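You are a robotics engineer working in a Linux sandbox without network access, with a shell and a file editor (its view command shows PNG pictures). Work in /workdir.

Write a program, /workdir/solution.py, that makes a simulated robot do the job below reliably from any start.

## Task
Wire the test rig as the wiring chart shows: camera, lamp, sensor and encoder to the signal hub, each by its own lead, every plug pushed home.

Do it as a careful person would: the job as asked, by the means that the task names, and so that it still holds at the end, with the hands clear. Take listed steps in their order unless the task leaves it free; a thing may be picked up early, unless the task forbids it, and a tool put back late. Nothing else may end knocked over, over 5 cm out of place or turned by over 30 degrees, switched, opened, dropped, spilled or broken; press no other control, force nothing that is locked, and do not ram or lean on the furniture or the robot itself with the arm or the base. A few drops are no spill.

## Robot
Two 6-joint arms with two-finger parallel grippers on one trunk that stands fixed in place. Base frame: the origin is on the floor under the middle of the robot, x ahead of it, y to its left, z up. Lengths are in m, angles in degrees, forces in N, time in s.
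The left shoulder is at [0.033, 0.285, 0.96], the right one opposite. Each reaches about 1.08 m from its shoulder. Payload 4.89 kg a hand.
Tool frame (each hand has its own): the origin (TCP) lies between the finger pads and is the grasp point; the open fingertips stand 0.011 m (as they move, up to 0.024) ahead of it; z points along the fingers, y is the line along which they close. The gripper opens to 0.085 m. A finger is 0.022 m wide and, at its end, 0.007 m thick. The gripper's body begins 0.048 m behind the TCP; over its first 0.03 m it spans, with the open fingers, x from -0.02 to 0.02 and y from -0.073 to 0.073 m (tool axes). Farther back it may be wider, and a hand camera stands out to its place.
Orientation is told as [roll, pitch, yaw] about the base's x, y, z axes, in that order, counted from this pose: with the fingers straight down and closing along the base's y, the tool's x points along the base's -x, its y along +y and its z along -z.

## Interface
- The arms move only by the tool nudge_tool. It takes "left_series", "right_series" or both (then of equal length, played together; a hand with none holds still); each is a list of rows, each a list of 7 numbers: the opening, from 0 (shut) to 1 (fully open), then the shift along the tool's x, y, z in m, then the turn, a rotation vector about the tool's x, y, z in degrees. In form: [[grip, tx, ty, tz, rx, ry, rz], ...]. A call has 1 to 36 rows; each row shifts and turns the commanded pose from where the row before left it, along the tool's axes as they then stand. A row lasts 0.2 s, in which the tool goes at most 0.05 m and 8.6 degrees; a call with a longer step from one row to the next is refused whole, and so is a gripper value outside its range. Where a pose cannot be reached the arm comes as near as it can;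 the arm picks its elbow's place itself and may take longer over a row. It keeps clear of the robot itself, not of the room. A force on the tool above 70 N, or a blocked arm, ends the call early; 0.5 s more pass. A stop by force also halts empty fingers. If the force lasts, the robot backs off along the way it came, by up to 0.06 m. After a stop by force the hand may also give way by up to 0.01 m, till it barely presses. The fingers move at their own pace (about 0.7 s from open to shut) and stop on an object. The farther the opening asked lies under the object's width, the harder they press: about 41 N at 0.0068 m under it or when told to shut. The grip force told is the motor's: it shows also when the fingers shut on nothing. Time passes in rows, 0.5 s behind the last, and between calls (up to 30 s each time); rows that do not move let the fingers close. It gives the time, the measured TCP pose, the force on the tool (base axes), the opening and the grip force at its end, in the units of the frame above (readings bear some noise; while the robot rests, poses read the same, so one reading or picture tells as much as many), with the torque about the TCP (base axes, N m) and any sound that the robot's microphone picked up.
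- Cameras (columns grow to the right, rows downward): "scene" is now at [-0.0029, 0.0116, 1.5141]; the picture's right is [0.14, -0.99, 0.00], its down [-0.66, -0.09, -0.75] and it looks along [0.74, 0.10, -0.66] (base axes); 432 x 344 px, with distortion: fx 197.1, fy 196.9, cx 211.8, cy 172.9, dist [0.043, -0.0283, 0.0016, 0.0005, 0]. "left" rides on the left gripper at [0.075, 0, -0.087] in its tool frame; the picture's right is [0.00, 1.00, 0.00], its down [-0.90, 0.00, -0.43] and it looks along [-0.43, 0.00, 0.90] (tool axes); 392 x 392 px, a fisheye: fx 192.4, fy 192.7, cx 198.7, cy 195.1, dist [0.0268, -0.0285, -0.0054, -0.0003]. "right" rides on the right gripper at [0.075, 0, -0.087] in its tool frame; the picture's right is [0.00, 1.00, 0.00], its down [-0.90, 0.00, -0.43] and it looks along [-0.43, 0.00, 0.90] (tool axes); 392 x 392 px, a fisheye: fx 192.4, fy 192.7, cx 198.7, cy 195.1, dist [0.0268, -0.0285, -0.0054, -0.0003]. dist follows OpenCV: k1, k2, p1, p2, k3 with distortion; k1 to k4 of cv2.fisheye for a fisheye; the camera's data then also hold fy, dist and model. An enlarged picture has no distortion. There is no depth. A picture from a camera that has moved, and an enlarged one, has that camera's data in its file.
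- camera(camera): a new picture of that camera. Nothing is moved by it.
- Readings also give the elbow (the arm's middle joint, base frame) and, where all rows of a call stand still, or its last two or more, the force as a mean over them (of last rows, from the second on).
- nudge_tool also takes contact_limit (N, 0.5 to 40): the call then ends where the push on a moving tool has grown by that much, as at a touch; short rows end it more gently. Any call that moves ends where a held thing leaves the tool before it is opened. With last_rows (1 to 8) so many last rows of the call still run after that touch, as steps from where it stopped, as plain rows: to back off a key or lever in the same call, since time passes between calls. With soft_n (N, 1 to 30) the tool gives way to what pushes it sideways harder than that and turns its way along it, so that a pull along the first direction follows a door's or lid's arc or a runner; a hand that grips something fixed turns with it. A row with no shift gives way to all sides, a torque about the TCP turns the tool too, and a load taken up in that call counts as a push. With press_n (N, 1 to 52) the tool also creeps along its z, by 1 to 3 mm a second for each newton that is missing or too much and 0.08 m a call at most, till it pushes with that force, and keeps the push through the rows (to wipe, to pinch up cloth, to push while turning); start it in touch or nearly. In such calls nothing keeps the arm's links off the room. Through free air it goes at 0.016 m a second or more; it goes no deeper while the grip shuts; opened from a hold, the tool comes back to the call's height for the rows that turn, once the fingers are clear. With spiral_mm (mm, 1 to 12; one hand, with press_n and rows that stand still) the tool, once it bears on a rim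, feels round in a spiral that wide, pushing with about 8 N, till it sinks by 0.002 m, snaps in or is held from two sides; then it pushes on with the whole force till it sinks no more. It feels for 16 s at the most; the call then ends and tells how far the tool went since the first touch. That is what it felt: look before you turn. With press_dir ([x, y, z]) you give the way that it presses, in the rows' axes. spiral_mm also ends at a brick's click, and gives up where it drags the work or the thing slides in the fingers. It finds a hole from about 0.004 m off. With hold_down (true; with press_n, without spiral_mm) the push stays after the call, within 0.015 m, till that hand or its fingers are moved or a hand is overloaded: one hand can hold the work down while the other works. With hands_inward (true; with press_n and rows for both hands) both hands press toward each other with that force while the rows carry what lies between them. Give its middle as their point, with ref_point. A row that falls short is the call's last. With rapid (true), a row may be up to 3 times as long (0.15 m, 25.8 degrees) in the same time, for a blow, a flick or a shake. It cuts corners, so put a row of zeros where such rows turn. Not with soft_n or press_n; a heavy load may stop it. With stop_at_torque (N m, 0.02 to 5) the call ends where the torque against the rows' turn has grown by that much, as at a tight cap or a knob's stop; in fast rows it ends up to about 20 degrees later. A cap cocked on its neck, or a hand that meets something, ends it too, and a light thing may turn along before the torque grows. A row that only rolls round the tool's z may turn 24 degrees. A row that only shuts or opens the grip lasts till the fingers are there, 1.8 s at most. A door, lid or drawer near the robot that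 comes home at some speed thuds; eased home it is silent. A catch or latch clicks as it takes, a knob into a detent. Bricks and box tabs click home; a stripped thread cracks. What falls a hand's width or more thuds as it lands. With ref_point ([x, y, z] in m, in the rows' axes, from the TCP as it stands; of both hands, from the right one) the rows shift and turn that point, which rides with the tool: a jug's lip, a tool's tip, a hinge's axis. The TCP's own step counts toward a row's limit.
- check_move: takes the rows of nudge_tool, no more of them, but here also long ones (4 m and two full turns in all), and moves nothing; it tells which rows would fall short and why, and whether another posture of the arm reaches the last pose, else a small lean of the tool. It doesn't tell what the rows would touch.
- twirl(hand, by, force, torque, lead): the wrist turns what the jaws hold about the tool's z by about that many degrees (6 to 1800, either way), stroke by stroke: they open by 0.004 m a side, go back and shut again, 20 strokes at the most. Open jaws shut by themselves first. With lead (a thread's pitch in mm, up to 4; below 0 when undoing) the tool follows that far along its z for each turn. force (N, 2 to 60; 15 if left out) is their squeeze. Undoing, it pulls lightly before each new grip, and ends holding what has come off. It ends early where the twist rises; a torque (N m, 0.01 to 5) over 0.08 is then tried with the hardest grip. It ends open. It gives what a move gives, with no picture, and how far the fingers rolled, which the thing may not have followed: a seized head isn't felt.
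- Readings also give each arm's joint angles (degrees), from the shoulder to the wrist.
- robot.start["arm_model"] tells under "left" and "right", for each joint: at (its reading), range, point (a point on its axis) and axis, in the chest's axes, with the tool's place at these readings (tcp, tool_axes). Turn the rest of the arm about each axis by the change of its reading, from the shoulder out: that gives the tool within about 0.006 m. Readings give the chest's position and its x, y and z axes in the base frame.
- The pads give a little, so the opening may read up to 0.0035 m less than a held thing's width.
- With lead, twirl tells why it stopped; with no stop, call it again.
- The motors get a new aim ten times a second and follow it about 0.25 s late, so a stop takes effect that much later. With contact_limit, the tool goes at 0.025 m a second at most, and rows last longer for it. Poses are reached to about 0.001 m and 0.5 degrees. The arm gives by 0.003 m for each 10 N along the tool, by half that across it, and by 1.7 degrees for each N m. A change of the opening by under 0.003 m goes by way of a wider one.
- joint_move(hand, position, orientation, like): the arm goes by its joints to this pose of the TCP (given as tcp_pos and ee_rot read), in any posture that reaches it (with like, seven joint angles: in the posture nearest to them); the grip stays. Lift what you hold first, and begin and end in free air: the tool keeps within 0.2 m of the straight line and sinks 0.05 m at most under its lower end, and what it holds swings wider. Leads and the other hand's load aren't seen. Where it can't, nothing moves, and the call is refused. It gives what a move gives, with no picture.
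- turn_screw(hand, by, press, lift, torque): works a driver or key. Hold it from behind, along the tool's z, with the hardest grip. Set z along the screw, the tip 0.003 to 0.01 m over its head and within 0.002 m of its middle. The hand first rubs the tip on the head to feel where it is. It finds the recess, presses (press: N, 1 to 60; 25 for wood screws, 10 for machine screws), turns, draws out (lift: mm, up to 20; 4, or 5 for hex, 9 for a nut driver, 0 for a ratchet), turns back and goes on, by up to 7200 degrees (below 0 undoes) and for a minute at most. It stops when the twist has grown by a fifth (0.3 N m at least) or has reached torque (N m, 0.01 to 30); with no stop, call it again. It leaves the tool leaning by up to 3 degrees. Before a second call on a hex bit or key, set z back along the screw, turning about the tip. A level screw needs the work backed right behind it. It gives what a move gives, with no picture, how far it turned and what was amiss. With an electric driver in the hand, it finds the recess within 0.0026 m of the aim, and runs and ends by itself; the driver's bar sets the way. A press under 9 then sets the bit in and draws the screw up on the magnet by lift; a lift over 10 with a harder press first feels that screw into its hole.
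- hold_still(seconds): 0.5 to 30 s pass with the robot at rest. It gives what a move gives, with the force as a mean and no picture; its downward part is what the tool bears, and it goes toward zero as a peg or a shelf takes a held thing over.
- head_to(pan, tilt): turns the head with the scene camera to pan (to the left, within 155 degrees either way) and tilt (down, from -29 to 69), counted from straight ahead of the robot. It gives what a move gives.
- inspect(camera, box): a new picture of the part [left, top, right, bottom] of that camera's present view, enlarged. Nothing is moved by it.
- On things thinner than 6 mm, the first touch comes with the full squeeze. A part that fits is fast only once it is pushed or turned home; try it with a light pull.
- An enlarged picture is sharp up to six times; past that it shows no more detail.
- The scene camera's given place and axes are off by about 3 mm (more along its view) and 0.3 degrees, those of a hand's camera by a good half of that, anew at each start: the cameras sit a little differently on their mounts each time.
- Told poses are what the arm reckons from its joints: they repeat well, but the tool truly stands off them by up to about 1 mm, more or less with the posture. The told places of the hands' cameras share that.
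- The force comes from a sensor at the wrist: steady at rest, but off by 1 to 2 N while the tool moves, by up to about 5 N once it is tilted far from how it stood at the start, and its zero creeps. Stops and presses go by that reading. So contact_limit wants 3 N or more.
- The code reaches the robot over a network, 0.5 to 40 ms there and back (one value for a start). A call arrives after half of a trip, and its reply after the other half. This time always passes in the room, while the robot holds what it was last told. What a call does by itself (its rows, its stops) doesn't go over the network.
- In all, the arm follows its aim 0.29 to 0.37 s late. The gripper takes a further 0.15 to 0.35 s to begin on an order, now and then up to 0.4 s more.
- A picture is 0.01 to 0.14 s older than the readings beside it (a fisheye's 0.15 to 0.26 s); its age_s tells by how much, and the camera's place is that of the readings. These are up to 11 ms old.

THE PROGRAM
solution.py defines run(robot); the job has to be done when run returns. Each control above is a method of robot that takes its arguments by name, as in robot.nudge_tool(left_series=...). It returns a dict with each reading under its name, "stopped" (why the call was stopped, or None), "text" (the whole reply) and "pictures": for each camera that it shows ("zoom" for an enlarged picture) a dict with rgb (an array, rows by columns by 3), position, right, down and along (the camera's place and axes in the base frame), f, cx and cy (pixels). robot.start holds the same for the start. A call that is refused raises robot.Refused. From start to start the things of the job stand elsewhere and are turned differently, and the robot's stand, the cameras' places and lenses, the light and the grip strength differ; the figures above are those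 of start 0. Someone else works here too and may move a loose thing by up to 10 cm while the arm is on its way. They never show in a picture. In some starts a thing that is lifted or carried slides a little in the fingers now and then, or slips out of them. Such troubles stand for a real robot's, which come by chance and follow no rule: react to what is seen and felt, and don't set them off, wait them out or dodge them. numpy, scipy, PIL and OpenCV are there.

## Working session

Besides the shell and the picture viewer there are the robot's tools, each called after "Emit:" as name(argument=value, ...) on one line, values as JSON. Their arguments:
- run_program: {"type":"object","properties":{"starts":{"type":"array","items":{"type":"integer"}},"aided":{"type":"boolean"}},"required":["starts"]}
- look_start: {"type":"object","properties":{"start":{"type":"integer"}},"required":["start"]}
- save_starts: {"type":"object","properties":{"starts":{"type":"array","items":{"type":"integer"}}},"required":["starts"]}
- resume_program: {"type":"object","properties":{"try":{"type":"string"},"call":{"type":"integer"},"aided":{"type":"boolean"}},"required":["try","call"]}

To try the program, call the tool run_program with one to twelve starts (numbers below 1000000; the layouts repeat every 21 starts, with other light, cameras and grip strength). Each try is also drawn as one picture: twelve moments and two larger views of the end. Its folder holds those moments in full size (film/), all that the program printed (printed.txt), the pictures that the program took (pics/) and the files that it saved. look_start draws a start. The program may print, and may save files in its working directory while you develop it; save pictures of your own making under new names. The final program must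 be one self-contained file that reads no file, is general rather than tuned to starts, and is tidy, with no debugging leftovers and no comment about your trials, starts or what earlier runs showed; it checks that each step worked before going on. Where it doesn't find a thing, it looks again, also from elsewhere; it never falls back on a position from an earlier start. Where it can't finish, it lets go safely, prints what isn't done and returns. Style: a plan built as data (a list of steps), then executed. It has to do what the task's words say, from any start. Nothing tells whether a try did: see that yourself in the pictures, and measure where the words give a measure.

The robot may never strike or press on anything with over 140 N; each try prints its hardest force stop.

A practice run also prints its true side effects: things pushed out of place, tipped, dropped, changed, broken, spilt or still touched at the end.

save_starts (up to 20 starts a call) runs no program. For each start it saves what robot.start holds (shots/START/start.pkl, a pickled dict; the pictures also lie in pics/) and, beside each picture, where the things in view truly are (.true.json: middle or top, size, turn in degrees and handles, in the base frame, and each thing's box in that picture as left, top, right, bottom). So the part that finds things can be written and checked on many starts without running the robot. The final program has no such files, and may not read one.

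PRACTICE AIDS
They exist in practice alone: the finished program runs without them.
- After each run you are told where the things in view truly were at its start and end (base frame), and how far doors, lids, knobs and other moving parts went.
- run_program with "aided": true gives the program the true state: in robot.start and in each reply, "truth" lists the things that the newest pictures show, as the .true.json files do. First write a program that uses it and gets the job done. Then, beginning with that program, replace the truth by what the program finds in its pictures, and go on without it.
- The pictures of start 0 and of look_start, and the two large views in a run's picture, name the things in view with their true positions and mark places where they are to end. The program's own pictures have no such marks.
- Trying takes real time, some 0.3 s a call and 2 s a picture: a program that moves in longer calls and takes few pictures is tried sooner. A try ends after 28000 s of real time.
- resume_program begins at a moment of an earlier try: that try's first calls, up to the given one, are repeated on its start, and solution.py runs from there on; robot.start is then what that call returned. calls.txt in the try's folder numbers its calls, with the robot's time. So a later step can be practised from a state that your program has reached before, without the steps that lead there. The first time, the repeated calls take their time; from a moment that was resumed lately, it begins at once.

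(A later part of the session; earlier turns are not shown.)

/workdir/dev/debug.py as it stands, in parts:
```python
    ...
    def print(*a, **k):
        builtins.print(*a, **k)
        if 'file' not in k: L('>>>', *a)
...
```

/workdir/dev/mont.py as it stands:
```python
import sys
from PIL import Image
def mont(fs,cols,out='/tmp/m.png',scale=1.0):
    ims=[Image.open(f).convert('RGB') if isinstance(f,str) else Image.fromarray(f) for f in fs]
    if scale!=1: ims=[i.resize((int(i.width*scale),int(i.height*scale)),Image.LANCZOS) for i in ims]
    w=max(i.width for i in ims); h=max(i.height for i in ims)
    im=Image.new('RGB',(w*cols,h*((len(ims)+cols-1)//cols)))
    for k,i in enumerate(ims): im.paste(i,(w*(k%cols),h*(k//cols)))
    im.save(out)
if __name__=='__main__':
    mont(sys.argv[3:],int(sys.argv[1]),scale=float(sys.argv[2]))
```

```bash
cd /workdir && sed -n 1120,1640p solution.py
```

```text
                spare = arm.reach_left(stance)
                if spare > SPARE_REACH and self.is_clear(stance, CABLE_OPENING):
                    cost = (15 * stray + 25 * min(off_middle, 0.06 + off_middle / 4) + abs(wrap(grip.yaw)) / 900
                            + strain(spare / 2) + doubt(grip.at, self.failed, 0.05))
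                    legs = Legs(CABLE_LENGTH / 2 + off_middle, inside - turn, -inside * min(off_middle / 0.15, 0.9))
                    options.append((Hold(cost, arm, grip, stance, CABLE_OPENING), legs))
        return sorted(options, key=lambda option: option[0].cost)

    def places(self, legs):
        """Where a lead that hangs by its cable could be laid: cost, held spot and far plug's pose, the best first."""
        goal = self.rig.sockets[list(self.sockets)].mean(0) - 0.11 * AHEAD
        xs, ys = np.arange(-0.085, self.rig.front + 0.07, -0.012), np.arange(-0.36, 0.361, 0.015)
        landings = np.array(list(product(xs, ys, [PLUG_HALF[2]])))
        options = []
        for yaw in range(-105, 106, 15):
            along, aside = level(yaw), LEG_SPACING / 2 * level(yaw + 90)
            spots = landings - (legs.longer + 0.012) * along
            near = spots + (CABLE_LENGTH - legs.longer + 0.012) * level(yaw + legs.splay)
            plugs = [[end + past * along + side * aside for past, side in product((-0.015, 0.025), (-1, 1))]
                     for end in (landings, near)]
            cables = [spots + length * along + side * aside
                      for length, side in product((-0.02, 0.02, 0.07, 0.12), (-1, 1))]
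            by_fixed = self.bench.lookup(self.room_to_fixed, spots) < 0.04
            costs = (np.dot((2.5, 1.5), nearness(self.bench.lookup(self.room, plugs).min(1), 0.042))
                     + 1.5 * np.mean(self.bench.lookup(self.room, cables) < 0.03, 0)
                     + 2 * distance(landings, goal) + 6 * np.abs(landings - goal)[:, 0]
                     + 20 * np.maximum(self.rig.front + 0.125 - landings[:, 0], 0)
                     + 15 * np.maximum(spots[:, 0] - RAISED_ZONE, 0) * by_fixed)
            fine = np.all([(self.rig.front + margin < points[:, 0]) & (points[:, 0] < -0.05)
                           & (np.abs(points[:, 1]) < BENCH_HALF_WIDTH - 0.045)
                           for points, margin in ((spots, 0.05), (near, 0.07))], 0)
            options += [(cost, spot, Pose(landing, turned(yaw=yaw)))
                        for cost, spot, landing in zip(costs[fine], spots[fine], landings[fine])]
        return sorted(options, key=lambda option: option[0])

    def lifting(self, hold, hang):
        """The stances that lift a held cable till its plugs hang free, or None.

        It is first drawn toward the rig and outward, so that it drags no other lead over the bench's edge.
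        """
        top = at_height(hold.spot.at, hang + HANG_CLEARANCE)
        inward = max(-0.09 - top[0], 0) * AHEAD
        away = np.sign(top[1] - self.bench.RASTER[self.bench.map == self.label][:, 1].mean()) * LEFT
        for shift in (inward + 0.05 * away, inward, inward - 0.04 * away, 0.0):
            way = [hold.arm.reaching(point, hold.spot.yaw) for point in (at_height(top + shift, 0.05), top + shift)]
            if self.all_clear(way, CABLE_OPENING):
                return way
        return None

    def best_relocation(self):
        """The cheapest move that lifts the whole lead by its cable and lays it where its plugs are free, or None."""
        moves = []
        for hold, legs in self.holds_on_cable()[:24]:
            hang = legs.longer + PLUG_LENGTH - BEND_LOSS
            if len(moves) < 6 and (up := self.lifting(hold, hang)):
                for cost, spot, landing in self.places(legs)[:400]:
                    points = trailing(spot, -landing.ahead, hang)
                    down = [hold.arm.reaching(point, landing.yaw - legs.heading) for point in points]
                    if self.all_clear(down, CABLE_OPENING) and any(self.is_handy(landing, s) for s in self.sockets):
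                        cost += hold.cost + doubt(landing.at, self.landed, 0.04)
                        moves.append(Move(cost / 2, hold, up, down, hang, landing, None))
                        break
        return cheapest(moves)

# ---------------------------------------------------------------- the job

# In the base frame: where the left hand waits, and where the head looks for the rig, in turn.
PARKING = np.array([0.46, 0.41, 1.10])
SEARCH_POINTS = [(0.8, 0.0, 0.77), (0.8, 0.3, 0.77), (0.8, -0.3, 0.77),
                 (0.6, 0.0, 0.8), (1.0, 0.0, 0.75), (0.7, 0.0, 0.95)]

SURVEY_POINTS = [(-0.11, y, 0.0) for y in (0.28, 0.0, -0.28)]
HOVER = 0.045
CARRY_HEIGHT = 0.05
TRAVEL_HEIGHT = 0.14
HOME_TOLERANCE = 0.0008  # how far out a plug may seem to stand, and count as home
FIRM_TOLERANCE = 0.004  # the same for a plug that was felt to go home
GOOD_COST = 2.5  # a plan that costs less is taken without weighing others
LIKELY_COST = 12.0  # a plan that costs more has mostly failed before
PLANS_PER_TURN = 3
PLANS_IN_A_ROW = 9
PLANS_PER_LEAD = 21

# A list of steps that begins by taking hold of a lead.
Plan = namedtuple("Plan", "cost hold steps")


def execute(plan):
    """Runs a list of steps; each is an action followed by its arguments."""
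    for action, *arguments in plan:
        action(*arguments)


def attempt(plan):
    """Runs a list of steps up to the first that fails; tells whether all of them worked."""
    try:
        execute(plan)
    except Setback as setback:
        print(f"setback: {setback}")
        return False
    return True


class Job:
    """The steps of the job, and what is known so far.

    firm holds the sockets whose plugs were felt to go home since a whole lead was last lifted,
    which may tug at the others. in_hand is the pose of the gripped plug in the tool's frame.
    """

    def __init__(self, robot):
        self.body = Body(robot)
        self.head = Head(self.body)
        self.arms = [Arm(self.body, name) for name in HANDS]
        self.rig = self.bench = None
        self.links = []
        self.failed, self.landed = defaultdict(list), defaultdict(list)
        self.plans_run = Counter()
        self.firm = set()
        self.in_hand = None

    # ------------------------------------------------------------ getting ready

    def park(self, arm):
        """Takes an arm up and out of the head camera's way."""
        way = [Stance(arm.frame.local(PARKING * [1, arm.side, 1]), 0.0, 0.0)]
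        if self.rig and arm.stance.tip_height < TRAVEL_HEIGHT:
            way.insert(0, arm.stance.lifted_to(TRAVEL_HEIGHT))
        arm.move(*way)

    def find_rig(self):
        """Finds the sockets and reads the chart, turning the head to other places until that works."""
        for point in SEARCH_POINTS:
            middle = np.array(point)
            self.head.turn_to(middle)
            frame = BASE.shifted(middle)
            for _ in range(2):
                pictures = self.head.pictures(frame, SURVEY_POINTS, 0.2)
                rings = rings_in([View(picture) for picture in pictures], frame.world(SOCKET_HEIGHT * UP))
                if len(rings) < 5:
                    break
                rig = Rig(pictures, rings)
                frame = rig.frame
                chart_middle = np.array([0.2, 0.0, 0.19])
                chart = View(self.head.pictures(frame, [chart_middle], 0.26)[0], frame)
                links = read_chart(chart, chart_middle, rig, [View(picture, frame) for picture in pictures])
                if links:
                    self.rig, self.links = rig, links
                    for arm in self.arms:
                        arm.frame = frame
                    return
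        raise Setback("the rig and its chart were not found")

    def bare_spot(self):
        spots = patch((self.rig.front + 0.04, -0.06), (-0.1, 0.1), 0.0).reshape(-1, 3)
        return spots[np.argmax(self.bench.lookup(self.bench.room(LABELS.values()), spots))]

    def centre_camera(self, arm):
        """Sees the open fingers against the bare bench, to learn where the hand camera truly sits."""
        arm.opening = PLUG_OPENING
        stance = Stance(self.bare_spot() - 0.04 * AHEAD, 0.0, 0.0)
        arm.move(stance.lifted_to(TRAVEL_HEIGHT), stance.lifted_to(0.07), settle=True)
        arm.camera_error += finger_line(arm.look(arm.pose.world(0.017 * UP), 0.036), arm.pose)

    def sight_rig(self, arm):
        """Places the rig anew for an arm, by the rings that its own camera sees."""
        for x, y, z in ((-0.08, 0.0, 0.17), (-0.10, 0.04 * arm.side, 0.19), (-0.06, -0.03 * arm.side, 0.16)):
            arm.move(Stance(np.array([x, y, z]), 0.0, 20.0), settle=True)
            offset = self.rig.offset_in(arm.look(SOCKET_HEIGHT * UP, 0.12))
            if offset:
                arm.frame = arm.frame.then(offset)
                return
        raise Setback(f"the {arm.name} hand camera does not find the sockets")

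    def feel_bench(self, arm):
        """Touches a bare spot of the bench, to learn how low the fingertips may go."""
        stance = Stance(self.bare_spot(), 0.0, 0.0)
        arm.move(stance.lifted_to(0.06), stance.lifted_to(0.02))
        if arm.feel(stance.lifted_to(0.005), limit=4.0)["stopped"]:
            return
        if arm.feel(stance.lifted_to(-0.008), limit=4.0, pace=0.0015)["stopped"]:
            arm.floor = float(np.clip(arm.stance.tip_height, -0.004, 0.004))

    # ------------------------------------------------------------ looking

    def survey(self):
        pictures = self.head.pictures(self.rig.frame, SURVEY_POINTS, 0.2)
        self.bench = Bench([View(picture, self.rig.frame) for picture in pictures], self.rig, self.links)

    def survey_by_hand(self, arm):
        arm.move(Stance(np.array([-0.1, 0.05 * arm.side, 0.33]), 0.0, 0.0), settle=True)
        views = [arm.look(np.array(point) * [1, 0.8, 1], 0.22) for point in SURVEY_POINTS]
        self.bench = Bench(views, self.rig, self.links)

    def short_of_home(self, link, socket):
        """How far the link's plug is seen to stand out of a socket; infinitely far if it is not in it."""
        plug = self.bench.plugged[link].get(socket)
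        return self.rig.seat(socket).at[0] - plug.at[0] if plug else np.inf

    def sockets_to_do(self, link):
        """The link's sockets in which no plug is seen to be home."""
        return [socket for socket in link.sockets
                if self.short_of_home(link, socket) > (FIRM_TOLERANCE if socket in self.firm else HOME_TOLERANCE)]

    # ------------------------------------------------------------ steps with a plug

    @staticmethod
    def hover(arm, stance, opening):
        arm.opening = opening
        arm.move(stance.lifted_to(TRAVEL_HEIGHT), stance.shifted(HOVER * UP), settle=True)

    @staticmethod
    def lower_onto(arm, stance, slack):
        """Lowers the hovering fingers round what they are to grip; a touch may stop them short by slack."""
        stopped = (arm.feel(stance.shifted((HOVER - 0.005) * UP), stance.shifted(0.004 * UP))["stopped"]
                   or arm.feel(stance, pace=0.002)["stopped"])
        if stopped and arm.pose.at[2] > stance.at[2] + slack:
            raise Setback("the fingers came down on something")

    def grip_plug(self, colour, hold):
        arm, expected, tilt = hold.arm, hold.spot, hold.stance.tilt
        self.hover(arm, hold.stance, PLUG_OPENING)
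        view = arm.look(expected.at, 0.05)
        guesses = [expected] + [expected.then(Pose(0.003 * UP, turned(roll, 8))) for roll in (-25, 25)]
        fit = fit_plug(view, colour, guesses, [0.006, 0.006, 0.002, 10, 7, 10])
        plug = fit.pose
        if fit.filled + fit.covered < 0.7 or fit.matched < 0.03 or distance(plug.at, expected.at) > 0.014:
            raise Setback(f"the {colour} plug is not where it was seen")
        if fit.covered > 0.08:
            raise Setback(f"a lead lies over the {colour} plug")
        beside = view.seen_at(plug.world(flanks(0.011, 0.021, 0.013, CABLE_RADIUS - PLUG_HALF[2])))
        tips = (TIPS_OVER_CABLE if np.mean(beside > 0) > 0.02 else LOW_TIPS) + arm.floor
        self.lower_onto(arm, plug_stance(Pose(at_height(plug.at, expected.at[2]), plug.axes), tilt, tips), 0.0015)
        gap = arm.grip(0.0)
        if abs(gap - 2 * PLUG_HALF[1]) > 0.0025:
            raise Setback(f"the fingers shut to {gap:.4f} m, not on the {colour} plug alone")
        pitch = -np.degrees(np.arcsin(plug.ahead[2]))
        self.in_hand = Pose(arm.pose.local(plug.at) * [1, 0, 1], arm.pose.axes.T @ turned(0, pitch, arm.stance.yaw))

    def check_held_plug(self, arm, colour, view):
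        """Measures how the plug sits in the fingers."""
        expected = arm.pose.then(self.in_hand)
        guesses = [expected] + [expected.then(Pose(np.zeros(3), turned(pitch=pitch))) for pitch in (-12, 12)]
        fit = fit_plug(view, colour, guesses, [0.0025, 0.001, 0.0015, 0.5, 3.5, 0.7], gripped=True)
        if fit.matched < 0.008 or fit.filled < 0.2:
            raise Setback(f"the {colour} plug has slipped")
        self.in_hand = arm.pose.inverse().then(fit.pose)

    def stance_for(self, arm, plug):
        """The stance that puts the held plug's pin where a level pose has it, as level as the arm allows."""
        tool = plug.then(self.in_hand.inverse())
        pin = (PLUG_HALF[0] + PIN_LENGTH) * AHEAD
        level_tilt = np.clip(-np.degrees(np.arcsin(tool.axes[2, 0])), -2, 35)
        for tilt in level_tilt + np.arange(0, 11, 2):
            stance = Stance(plug.at, heading(tool.axes[:, 1]) - 90, tilt)
            stance = stance.shifted(plug.world(pin) - stance.pose.then(self.in_hand).world(pin))
            if arm.reach_left(stance) > SPARE_REACH:
                break
        return stance

    @staticmethod
    def pull_plug(arm):
        arm.move(arm.stance.shifted(-0.03 * AHEAD), pace=0.005)

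    @staticmethod
    def lift_plug(arm, colour, way, hang):
        """Lifts the plug through the stances and makes sure that it came along."""
        arm.move(*way, pace=0.025, hang=hang)
        if arm.reading("finger_gap") < PLUG_HALF[1]:
            raise Setback(f"the {colour} plug has left the fingers")

    def carry_plug(self, arm, way, hang, socket):
        """Takes the plug through the stances to the standoff before a socket."""
        goal = self.stance_for(arm, self.rig.seat(socket).shifted(-STANDOFF * AHEAD))
        arm.move(*way, goal.lifted_to(CARRY_HEIGHT), goal, pace=0.02, settle=True, hang=hang)

    def plug_in(self, arm, colour, socket):
        """From the standoff, aims the pin by the hand camera and pushes the plug home."""
        seat = self.rig.seat(socket)
        for _ in range(3):
            view = arm.look(arm.pose.world(self.in_hand.world(0.01 * AHEAD)), 0.036)
            self.check_held_plug(arm, colour, view)
            ring = spot_ring(view, self.rig.sockets[socket], 0.006, 0.0075)
            aim = self.stance_for(arm, seat if ring is None else seat.shifted(ring - self.rig.sockets[socket]))
            if block_clearance(aim.pose.world(HULLS[PLUG_OPENING])) < -0.001:
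                raise Setback(f"the {colour} plug sits too far back in the fingers")
            arm.move(aim.shifted(-0.025 * AHEAD), aim.shifted(-(PIN_LENGTH + 0.005) * AHEAD), pace=0.008)
            if self.push_home(arm, aim) or self.search_hole(arm, aim):
                self.firm.add(socket)
                return
            arm.move(aim.shifted(-STANDOFF * AHEAD), pace=0.01, settle=True)
        raise Setback(f"the {colour} plug does not go in")

    @staticmethod
    def is_home(arm, aim, reply):
        """Whether a push has ended where the plug's body meets the face, and not where its pin does."""
        short = aim.at[0] - arm.pose.at[0]
        return short < (0.007 if "snap" in reply["text"] else 0.004)

    def push_home(self, arm, aim):
        start = aim.shifted((arm.pose.at[0] - aim.at[0] + 0.001) * AHEAD)
        return self.is_home(arm, aim, arm.feel(start, aim.shifted(0.012 * AHEAD), limit=20.0, pace=0.0015))

    def search_hole(self, arm, aim):
        forward = [float(part) for part in arm.pose.axes.T @ AHEAD]
        return self.is_home(arm, aim, arm.nudge([np.zeros(6)] * 3, press_n=20, press_dir=forward, spiral_mm=7))

    def seat_plug(self, arm, socket):
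        """Pushes home a gripped plug that already sticks in its socket."""
        plug = arm.pose.then(self.in_hand)
        if not self.push_home(arm, arm.stance.shifted((self.rig.seat(socket).at[0] - plug.at[0]) * AHEAD)):
            raise Setback("the plug does not go home")
        self.firm.add(socket)

    def let_go(self, arm, opening):
        arm.grip(opening)
        self.in_hand = None
        arm.move(arm.stance.shifted(0.03 * UP), pace=0.015)

    # ------------------------------------------------------------ steps with a cable

    def grip_cable(self, colour, hold):
        arm = hold.arm
        self.hover(arm, hold.stance, CABLE_OPENING)
        spot = fit_cable(arm.look(hold.spot.at, 0.045), colour, hold.spot)
        if spot is None:
            raise Setback(f"the {colour} cable is not where it was seen")
        self.lower_onto(arm, Stance(spot.at, spot.yaw, 0.0).lifted_to(0.0007 + arm.floor), 0.004)
        if arm.grip(0.0) > 3 * CABLE_RADIUS:
            raise Setback(f"the fingers shut on more than the {colour} cable")

    @staticmethod
    def lift_cable(arm, colour, way, hang):
        """Lifts the gripped cable through the stances and makes sure that it came along."""
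        arm.move(*way, pace=0.015, settle=True, hang=hang)
        tips = arm.pose.then(BASE.shifted((FINGER_LENGTH - CABLE_RADIUS) * UP))
        shown = arm.look(tips.at, 0.03).seen_at(tips.world(patch((0.008, 0.018), (-0.005, 0.005), 0.0)))
        if np.mean(shown == LABELS[colour]) < 0.1:
            raise Setback(f"the {colour} cable is not in the fingers")

    @staticmethod
    def lay_cable(arm, way, hang):
        """Lets what hangs from the fingers come to rest at the first stance, and lays it down through the others."""
        arm.move(way[0], pace=0.025, hang=hang)
        arm.move(*way[1:-1], way[-1].shifted(0.017 * UP), pace=0.018, hang=hang)
        arm.feel(way[-1])

    def keep_on_bench(self, link, move):
        """Lifts a laid lead that is still held and lays it anew, for as long as a plug hangs over the bench's edge."""
        for _ in range(4):
            self.survey()
            if not self.bench.is_slipping(link):
                return
            move.hold.arm.move(*move.down[-2::-1], pace=0.015, hang=move.hang)
            self.body.call("hold_still", seconds=5.0)
            self.lay_cable(move.hold.arm, move.down, move.hang)

    @staticmethod
    def has_lead_on_fingers(arm):
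        """Whether something as thick and long as a near cable shows along the fingers."""
        zone = arm.pose.world(grid(np.array([FINGER_HALF_WIDTH, -0.025, -0.025]), 0.001 * LEFT, 0.001 * UP, 51, 65))
        shown = arm.look(zone[32, 25], 0.04).seen_at(zone)
        thick = [cv2.erode((shown == label).astype(np.uint8), np.ones((3, 3))) for label in LABELS.values()]
        return any((cv2.connectedComponentsWithStats(mask)[2][1:, cv2.CC_STAT_HEIGHT] > 40).any() for mask in thick)

    def withdraw(self, arm):
        """Takes the open hand up. A lead that is caught on a finger is trailed off over the middle of the bench."""
        for side in (1, -1, 1, -1):
            raised = arm.stance.lifted_to(max(arm.stance.tip_height, TRAVEL_HEIGHT))
            upright = Stance(raised.at + min(-0.1 - raised.at[0], 0) * AHEAD, raised.yaw, 0.0).lifted_to(TRAVEL_HEIGHT)
            arm.move(arm.drawn_in(raised), arm.drawn_in(upright), settle=True)
            if not self.has_lead_on_fingers(arm):
                return
            points = trailing(np.array([-0.14, 0.14 * side, 0.0]), side * LEFT, 0.2)
            way = [arm.reaching(point + 0.005 * UP, 0.0) for point in points]
            if all(way):
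                self.lay_cable(arm, way, 0.2)

    # ------------------------------------------------------------ plans

    def planner(self, link):
        return Planner(self.rig, self.arms, self.bench, link, self.failed[link], self.landed[link])

    def reseating(self, link, hold, socket):
        return [(self.grip_plug, link.colour, hold),
                (self.seat_plug, hold.arm, socket)]

    def first_connection(self, link, move):
        arm = move.hold.arm
        return [(self.grip_plug, link.colour, move.hold),
                (self.firm.clear,),
                *[(self.pull_plug, arm) for _ in self.bench.plugged[link]],
                (self.lift_plug, arm, link.colour, move.up, move.hang),
                (self.lift_plug, arm, link.colour, move.down[:1], move.hang),
                (self.carry_plug, arm, move.down[1:], move.hang, move.socket),
                (self.landed[link].append, move.landing.at),
                (self.plug_in, arm, link.colour, move.socket)]

    def second_connection(self, link, hold, socket):
        return [(self.grip_plug, link.colour, hold),
                (self.lift_plug, hold.arm, link.colour, [hold.stance.lifted_to(CARRY_HEIGHT)], 0.0),
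                (self.carry_plug, hold.arm, [], 0.0, socket),
                (self.plug_in, hold.arm, link.colour, socket)]

    def relocation(self, link, move):
        return [(self.grip_cable, link.colour, move.hold),
                (self.firm.clear,),
                (self.lift_cable, move.hold.arm, link.colour, move.up, move.hang),
                (self.lay_cable, move.hold.arm, move.down, move.hang),
                (self.keep_on_bench, link, move),
                (self.landed[link].append, move.landing.at)]

    def plans(self, link):
        """Yields the plans that get a link on from the newest look, the simplest first."""
        planner, again = self.planner(link), 0.7 * len(self.landed[link])
        for socket in set(self.sockets_to_do(link)) & set(planner.plugged):
            if hold := cheapest(planner.holds_on_plugged(socket)):
                yield Plan(hold.cost, hold, self.reseating(link, hold, socket))
        if len(planner.plugged) == 1:
            taken, = planner.plugged
            socket = planner.other_socket(taken)
            if hold := cheapest(planner.holds_for(socket, planner.holds_on_loose())):
                yield Plan(hold.cost, hold, self.second_connection(link, hold, socket))
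            if move := planner.best_first_connection(list(planner.holds_on_plugged(taken))):
                yield Plan(2.5 + again + move.cost, move.hold, self.first_connection(link, move))
        if not planner.plugged:
            if move := planner.best_first_connection(list(planner.holds_on_loose())):
                in_pile = planner.meets_fixed and planner.meets_loose
                yield Plan(4 * in_pile + move.cost, move.hold, self.first_connection(link, move))
            if move := planner.best_relocation():
                yield Plan(4.5 + again + move.cost, move.hold, self.relocation(link, move))

    def next_plan(self, link):
        """The best plan for a link, or None. Where the head's look gives no likely one, the hands look in turn."""
        options = []
        for arm in (None, *self.arms):
            if arm:
                attempt([(self.survey_by_hand, arm)])
                attempt([(self.park, arm)])
            for option in self.plans(link):
                options.append(option)
                if option.cost < GOOD_COST:
                    break
            if any(option.cost < LIKELY_COST for option in options):
                return cheapest(options)
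        attempt([(self.survey,)])
        return cheapest(options)

    def set_down(self, arm):
        """Sets down what the shut hand may hold, well in from the bench's edge."""
        stance = arm.stance
        if stance.tip_height > 0.012 and arm.reading("finger_gap") > 0.001:
            over = stance.shifted((-0.1 - stance.at[0]) * AHEAD)
            inward = -0.7 * np.sign(stance.at[1]) * stance.tip_height * LEFT
            down = Stance(over.at + inward, stance.yaw, min(stance.tilt, TILTS[0])).lifted_to(0.004)
            self.lay_cable(arm, [over, down], 0.0)

    def carry_out(self, link, hold, steps):
        """Runs a plan as far as it works, clears the hand and looks again."""
        if not attempt(steps):
            self.failed[link].append(hold.spot.at)
            if hold.arm.opening == 0.0 and distance(hold.arm.pose.at, hold.stance.at) > 0.02:
                attempt([(self.set_down, hold.arm)])
        for step in ((self.let_go, hold.arm, hold.opening), (self.withdraw, hold.arm),
                     (self.park, hold.arm), (self.survey,)):
            attempt([step])

    def due_with(self, link):
        """The leads that are about to fall off the bench, then the links up to this one that are not done."""
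        return ([other for other in self.links if self.bench.is_slipping(other)]
                + [other for other in self.links[:self.links.index(link) + 1] if self.sockets_to_do(other)])

    def connect(self, link):
        """Works until the plugs of a link, and of the links before it, are seen to be home.

        Leads that are undone at the same time take turns, since one may be caught in another.
        """
        tries = Counter()
        while due := [other for other in self.due_with(link)
                      if tries[other] < PLANS_IN_A_ROW and self.plans_run[other] < PLANS_PER_LEAD]:
            chosen = min(due, key=lambda other: tries[other] // PLANS_PER_TURN)
            self.plans_run[chosen] += 1
            tries[chosen] += 1
            if plan := self.next_plan(chosen):
                self.carry_out(chosen, plan.hold, plan.steps)
            else:
                tries[chosen] = PLANS_IN_A_ROW

    def make_firm(self, link, socket):
        """Pushes a plug home once more if it sags, or may have been tugged by less than a picture shows."""
        in_doubt = socket not in self.firm or self.short_of_home(link, socket) > HOME_TOLERANCE
        if in_doubt and socket in self.bench.plugged[link]:
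            if hold := cheapest(self.planner(link).holds_on_plugged(socket)):
                self.carry_out(link, hold, self.reseating(link, hold, socket))


def run(robot):
    job = Job(robot)
    parking = [(job.park, arm) for arm in job.arms]
    calibration = [(step, arm) for arm in job.arms
                   for step in (job.centre_camera, job.sight_rig, job.feel_bench, job.park)]
    preparation = [*parking, (job.find_rig,), (job.survey,), *calibration]
    if attempt(preparation) or attempt(preparation):
        wiring = [(job.connect, link) for link in job.links]
        checking = [(job.make_firm, link, socket) for link in job.links for socket in link.sockets]
        execute(wiring + (checking + wiring[-1:]) * 2)
    else:
        attempt(parking)
    undone = [link.colour for link in job.links if job.bench is None or job.sockets_to_do(link)]
    if undone or not job.links:
        print("not done:", ", ".join(f"the {colour} lead" for colour in undone) or "all leads")
    else:
        print("all leads are connected as the chart shows")
```

```bash
cd /workdir && python3 - <<'E'
import glob,sys
sys.path.insert(0,'dev')
from mont import mont
fs=[]
for d in sorted(glob.glob('runs/041_start*'),key=lambda s:int(s.split('start')[1])):
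    z=sorted(glob.glob(d+'/pics/*_zoom.png'),key=lambda s:int(s.split('/')[-1].split('_')[0]))
    fs.append(z[-2])
mont(fs,3,scale=0.9)
from PIL import Image
print(Image.open('/tmp/m.png').size)
E
```

```text
(1164, 1232)
```

View /tmp/m.png

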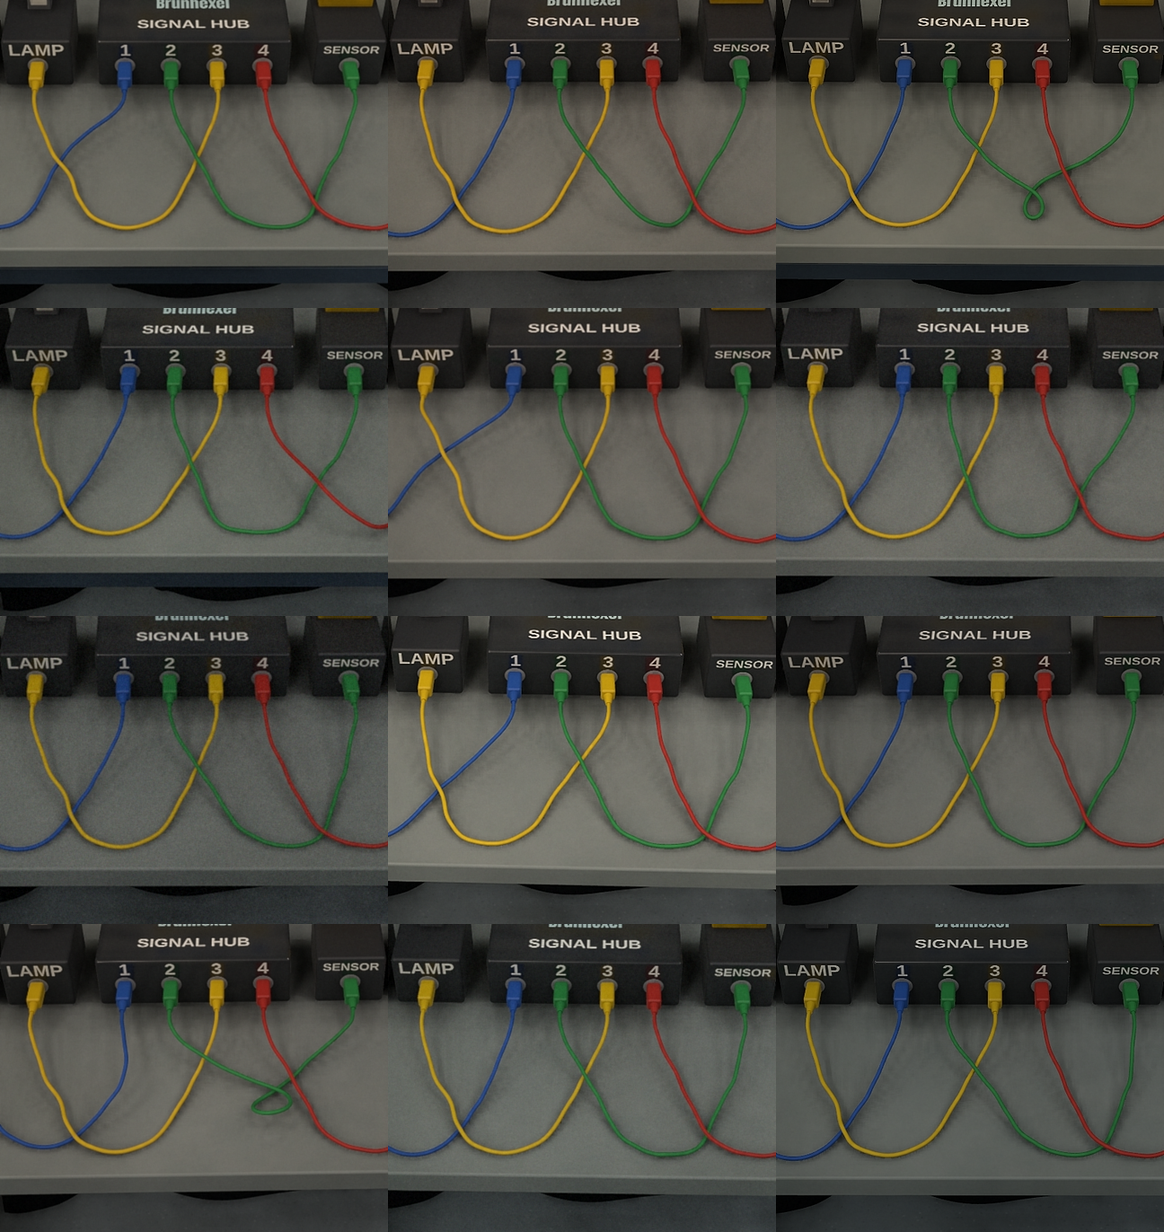

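```bash
cd /workdir && cat build.sh; ls src; for f in src/[a-g]_*.py; do echo "$f: $(head -3 $f | cut -c1-50 | tr '\n' '|')"; done; cp solution.py /tmp/solution_041.py
```

```text
#!/bin/sh
cd /workdir
cat src/[a-z]_*.py > solution.py
[ "$1" = final ] || cat dev/debug.py >> solution.py
python3 -m py_compile solution.py && wc -l solution.py
a_head.py
b_view.py
c_rig.py
d_plug.py
e_arm.py
f_plan.py
g_job.py
src/a_head.py: """Wires a test rig as its chart shows.||The head camera finds the sockets, reads the chart|
src/b_view.py: # ------------------------------------------------||class View:|
src/c_rig.py: # ------------------------------------------------||class Link(namedtuple("Link", "colour device port"|
src/d_plug.py: # ------------------------------------------------||EDGE_SHADE = 0.0001  # by this much a plug's colou|
src/e_arm.py: # ------------------------------------------------||FINGERS_DOWN = np.diag([-1.0, 1.0, -1.0])|
src/f_plan.py: # ------------------------------------------------||PLUG_OPENING = 0.025|
src/g_job.py: # ------------------------------------------------||# In the base frame: where the left hand waits, an|
```

```bash
cd /workdir && echo >> src/f_plan.py && ./build.sh final && diff /tmp/solution_041.py solution.py
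```

```text
1634 solution.py
1183a1184
> 
```

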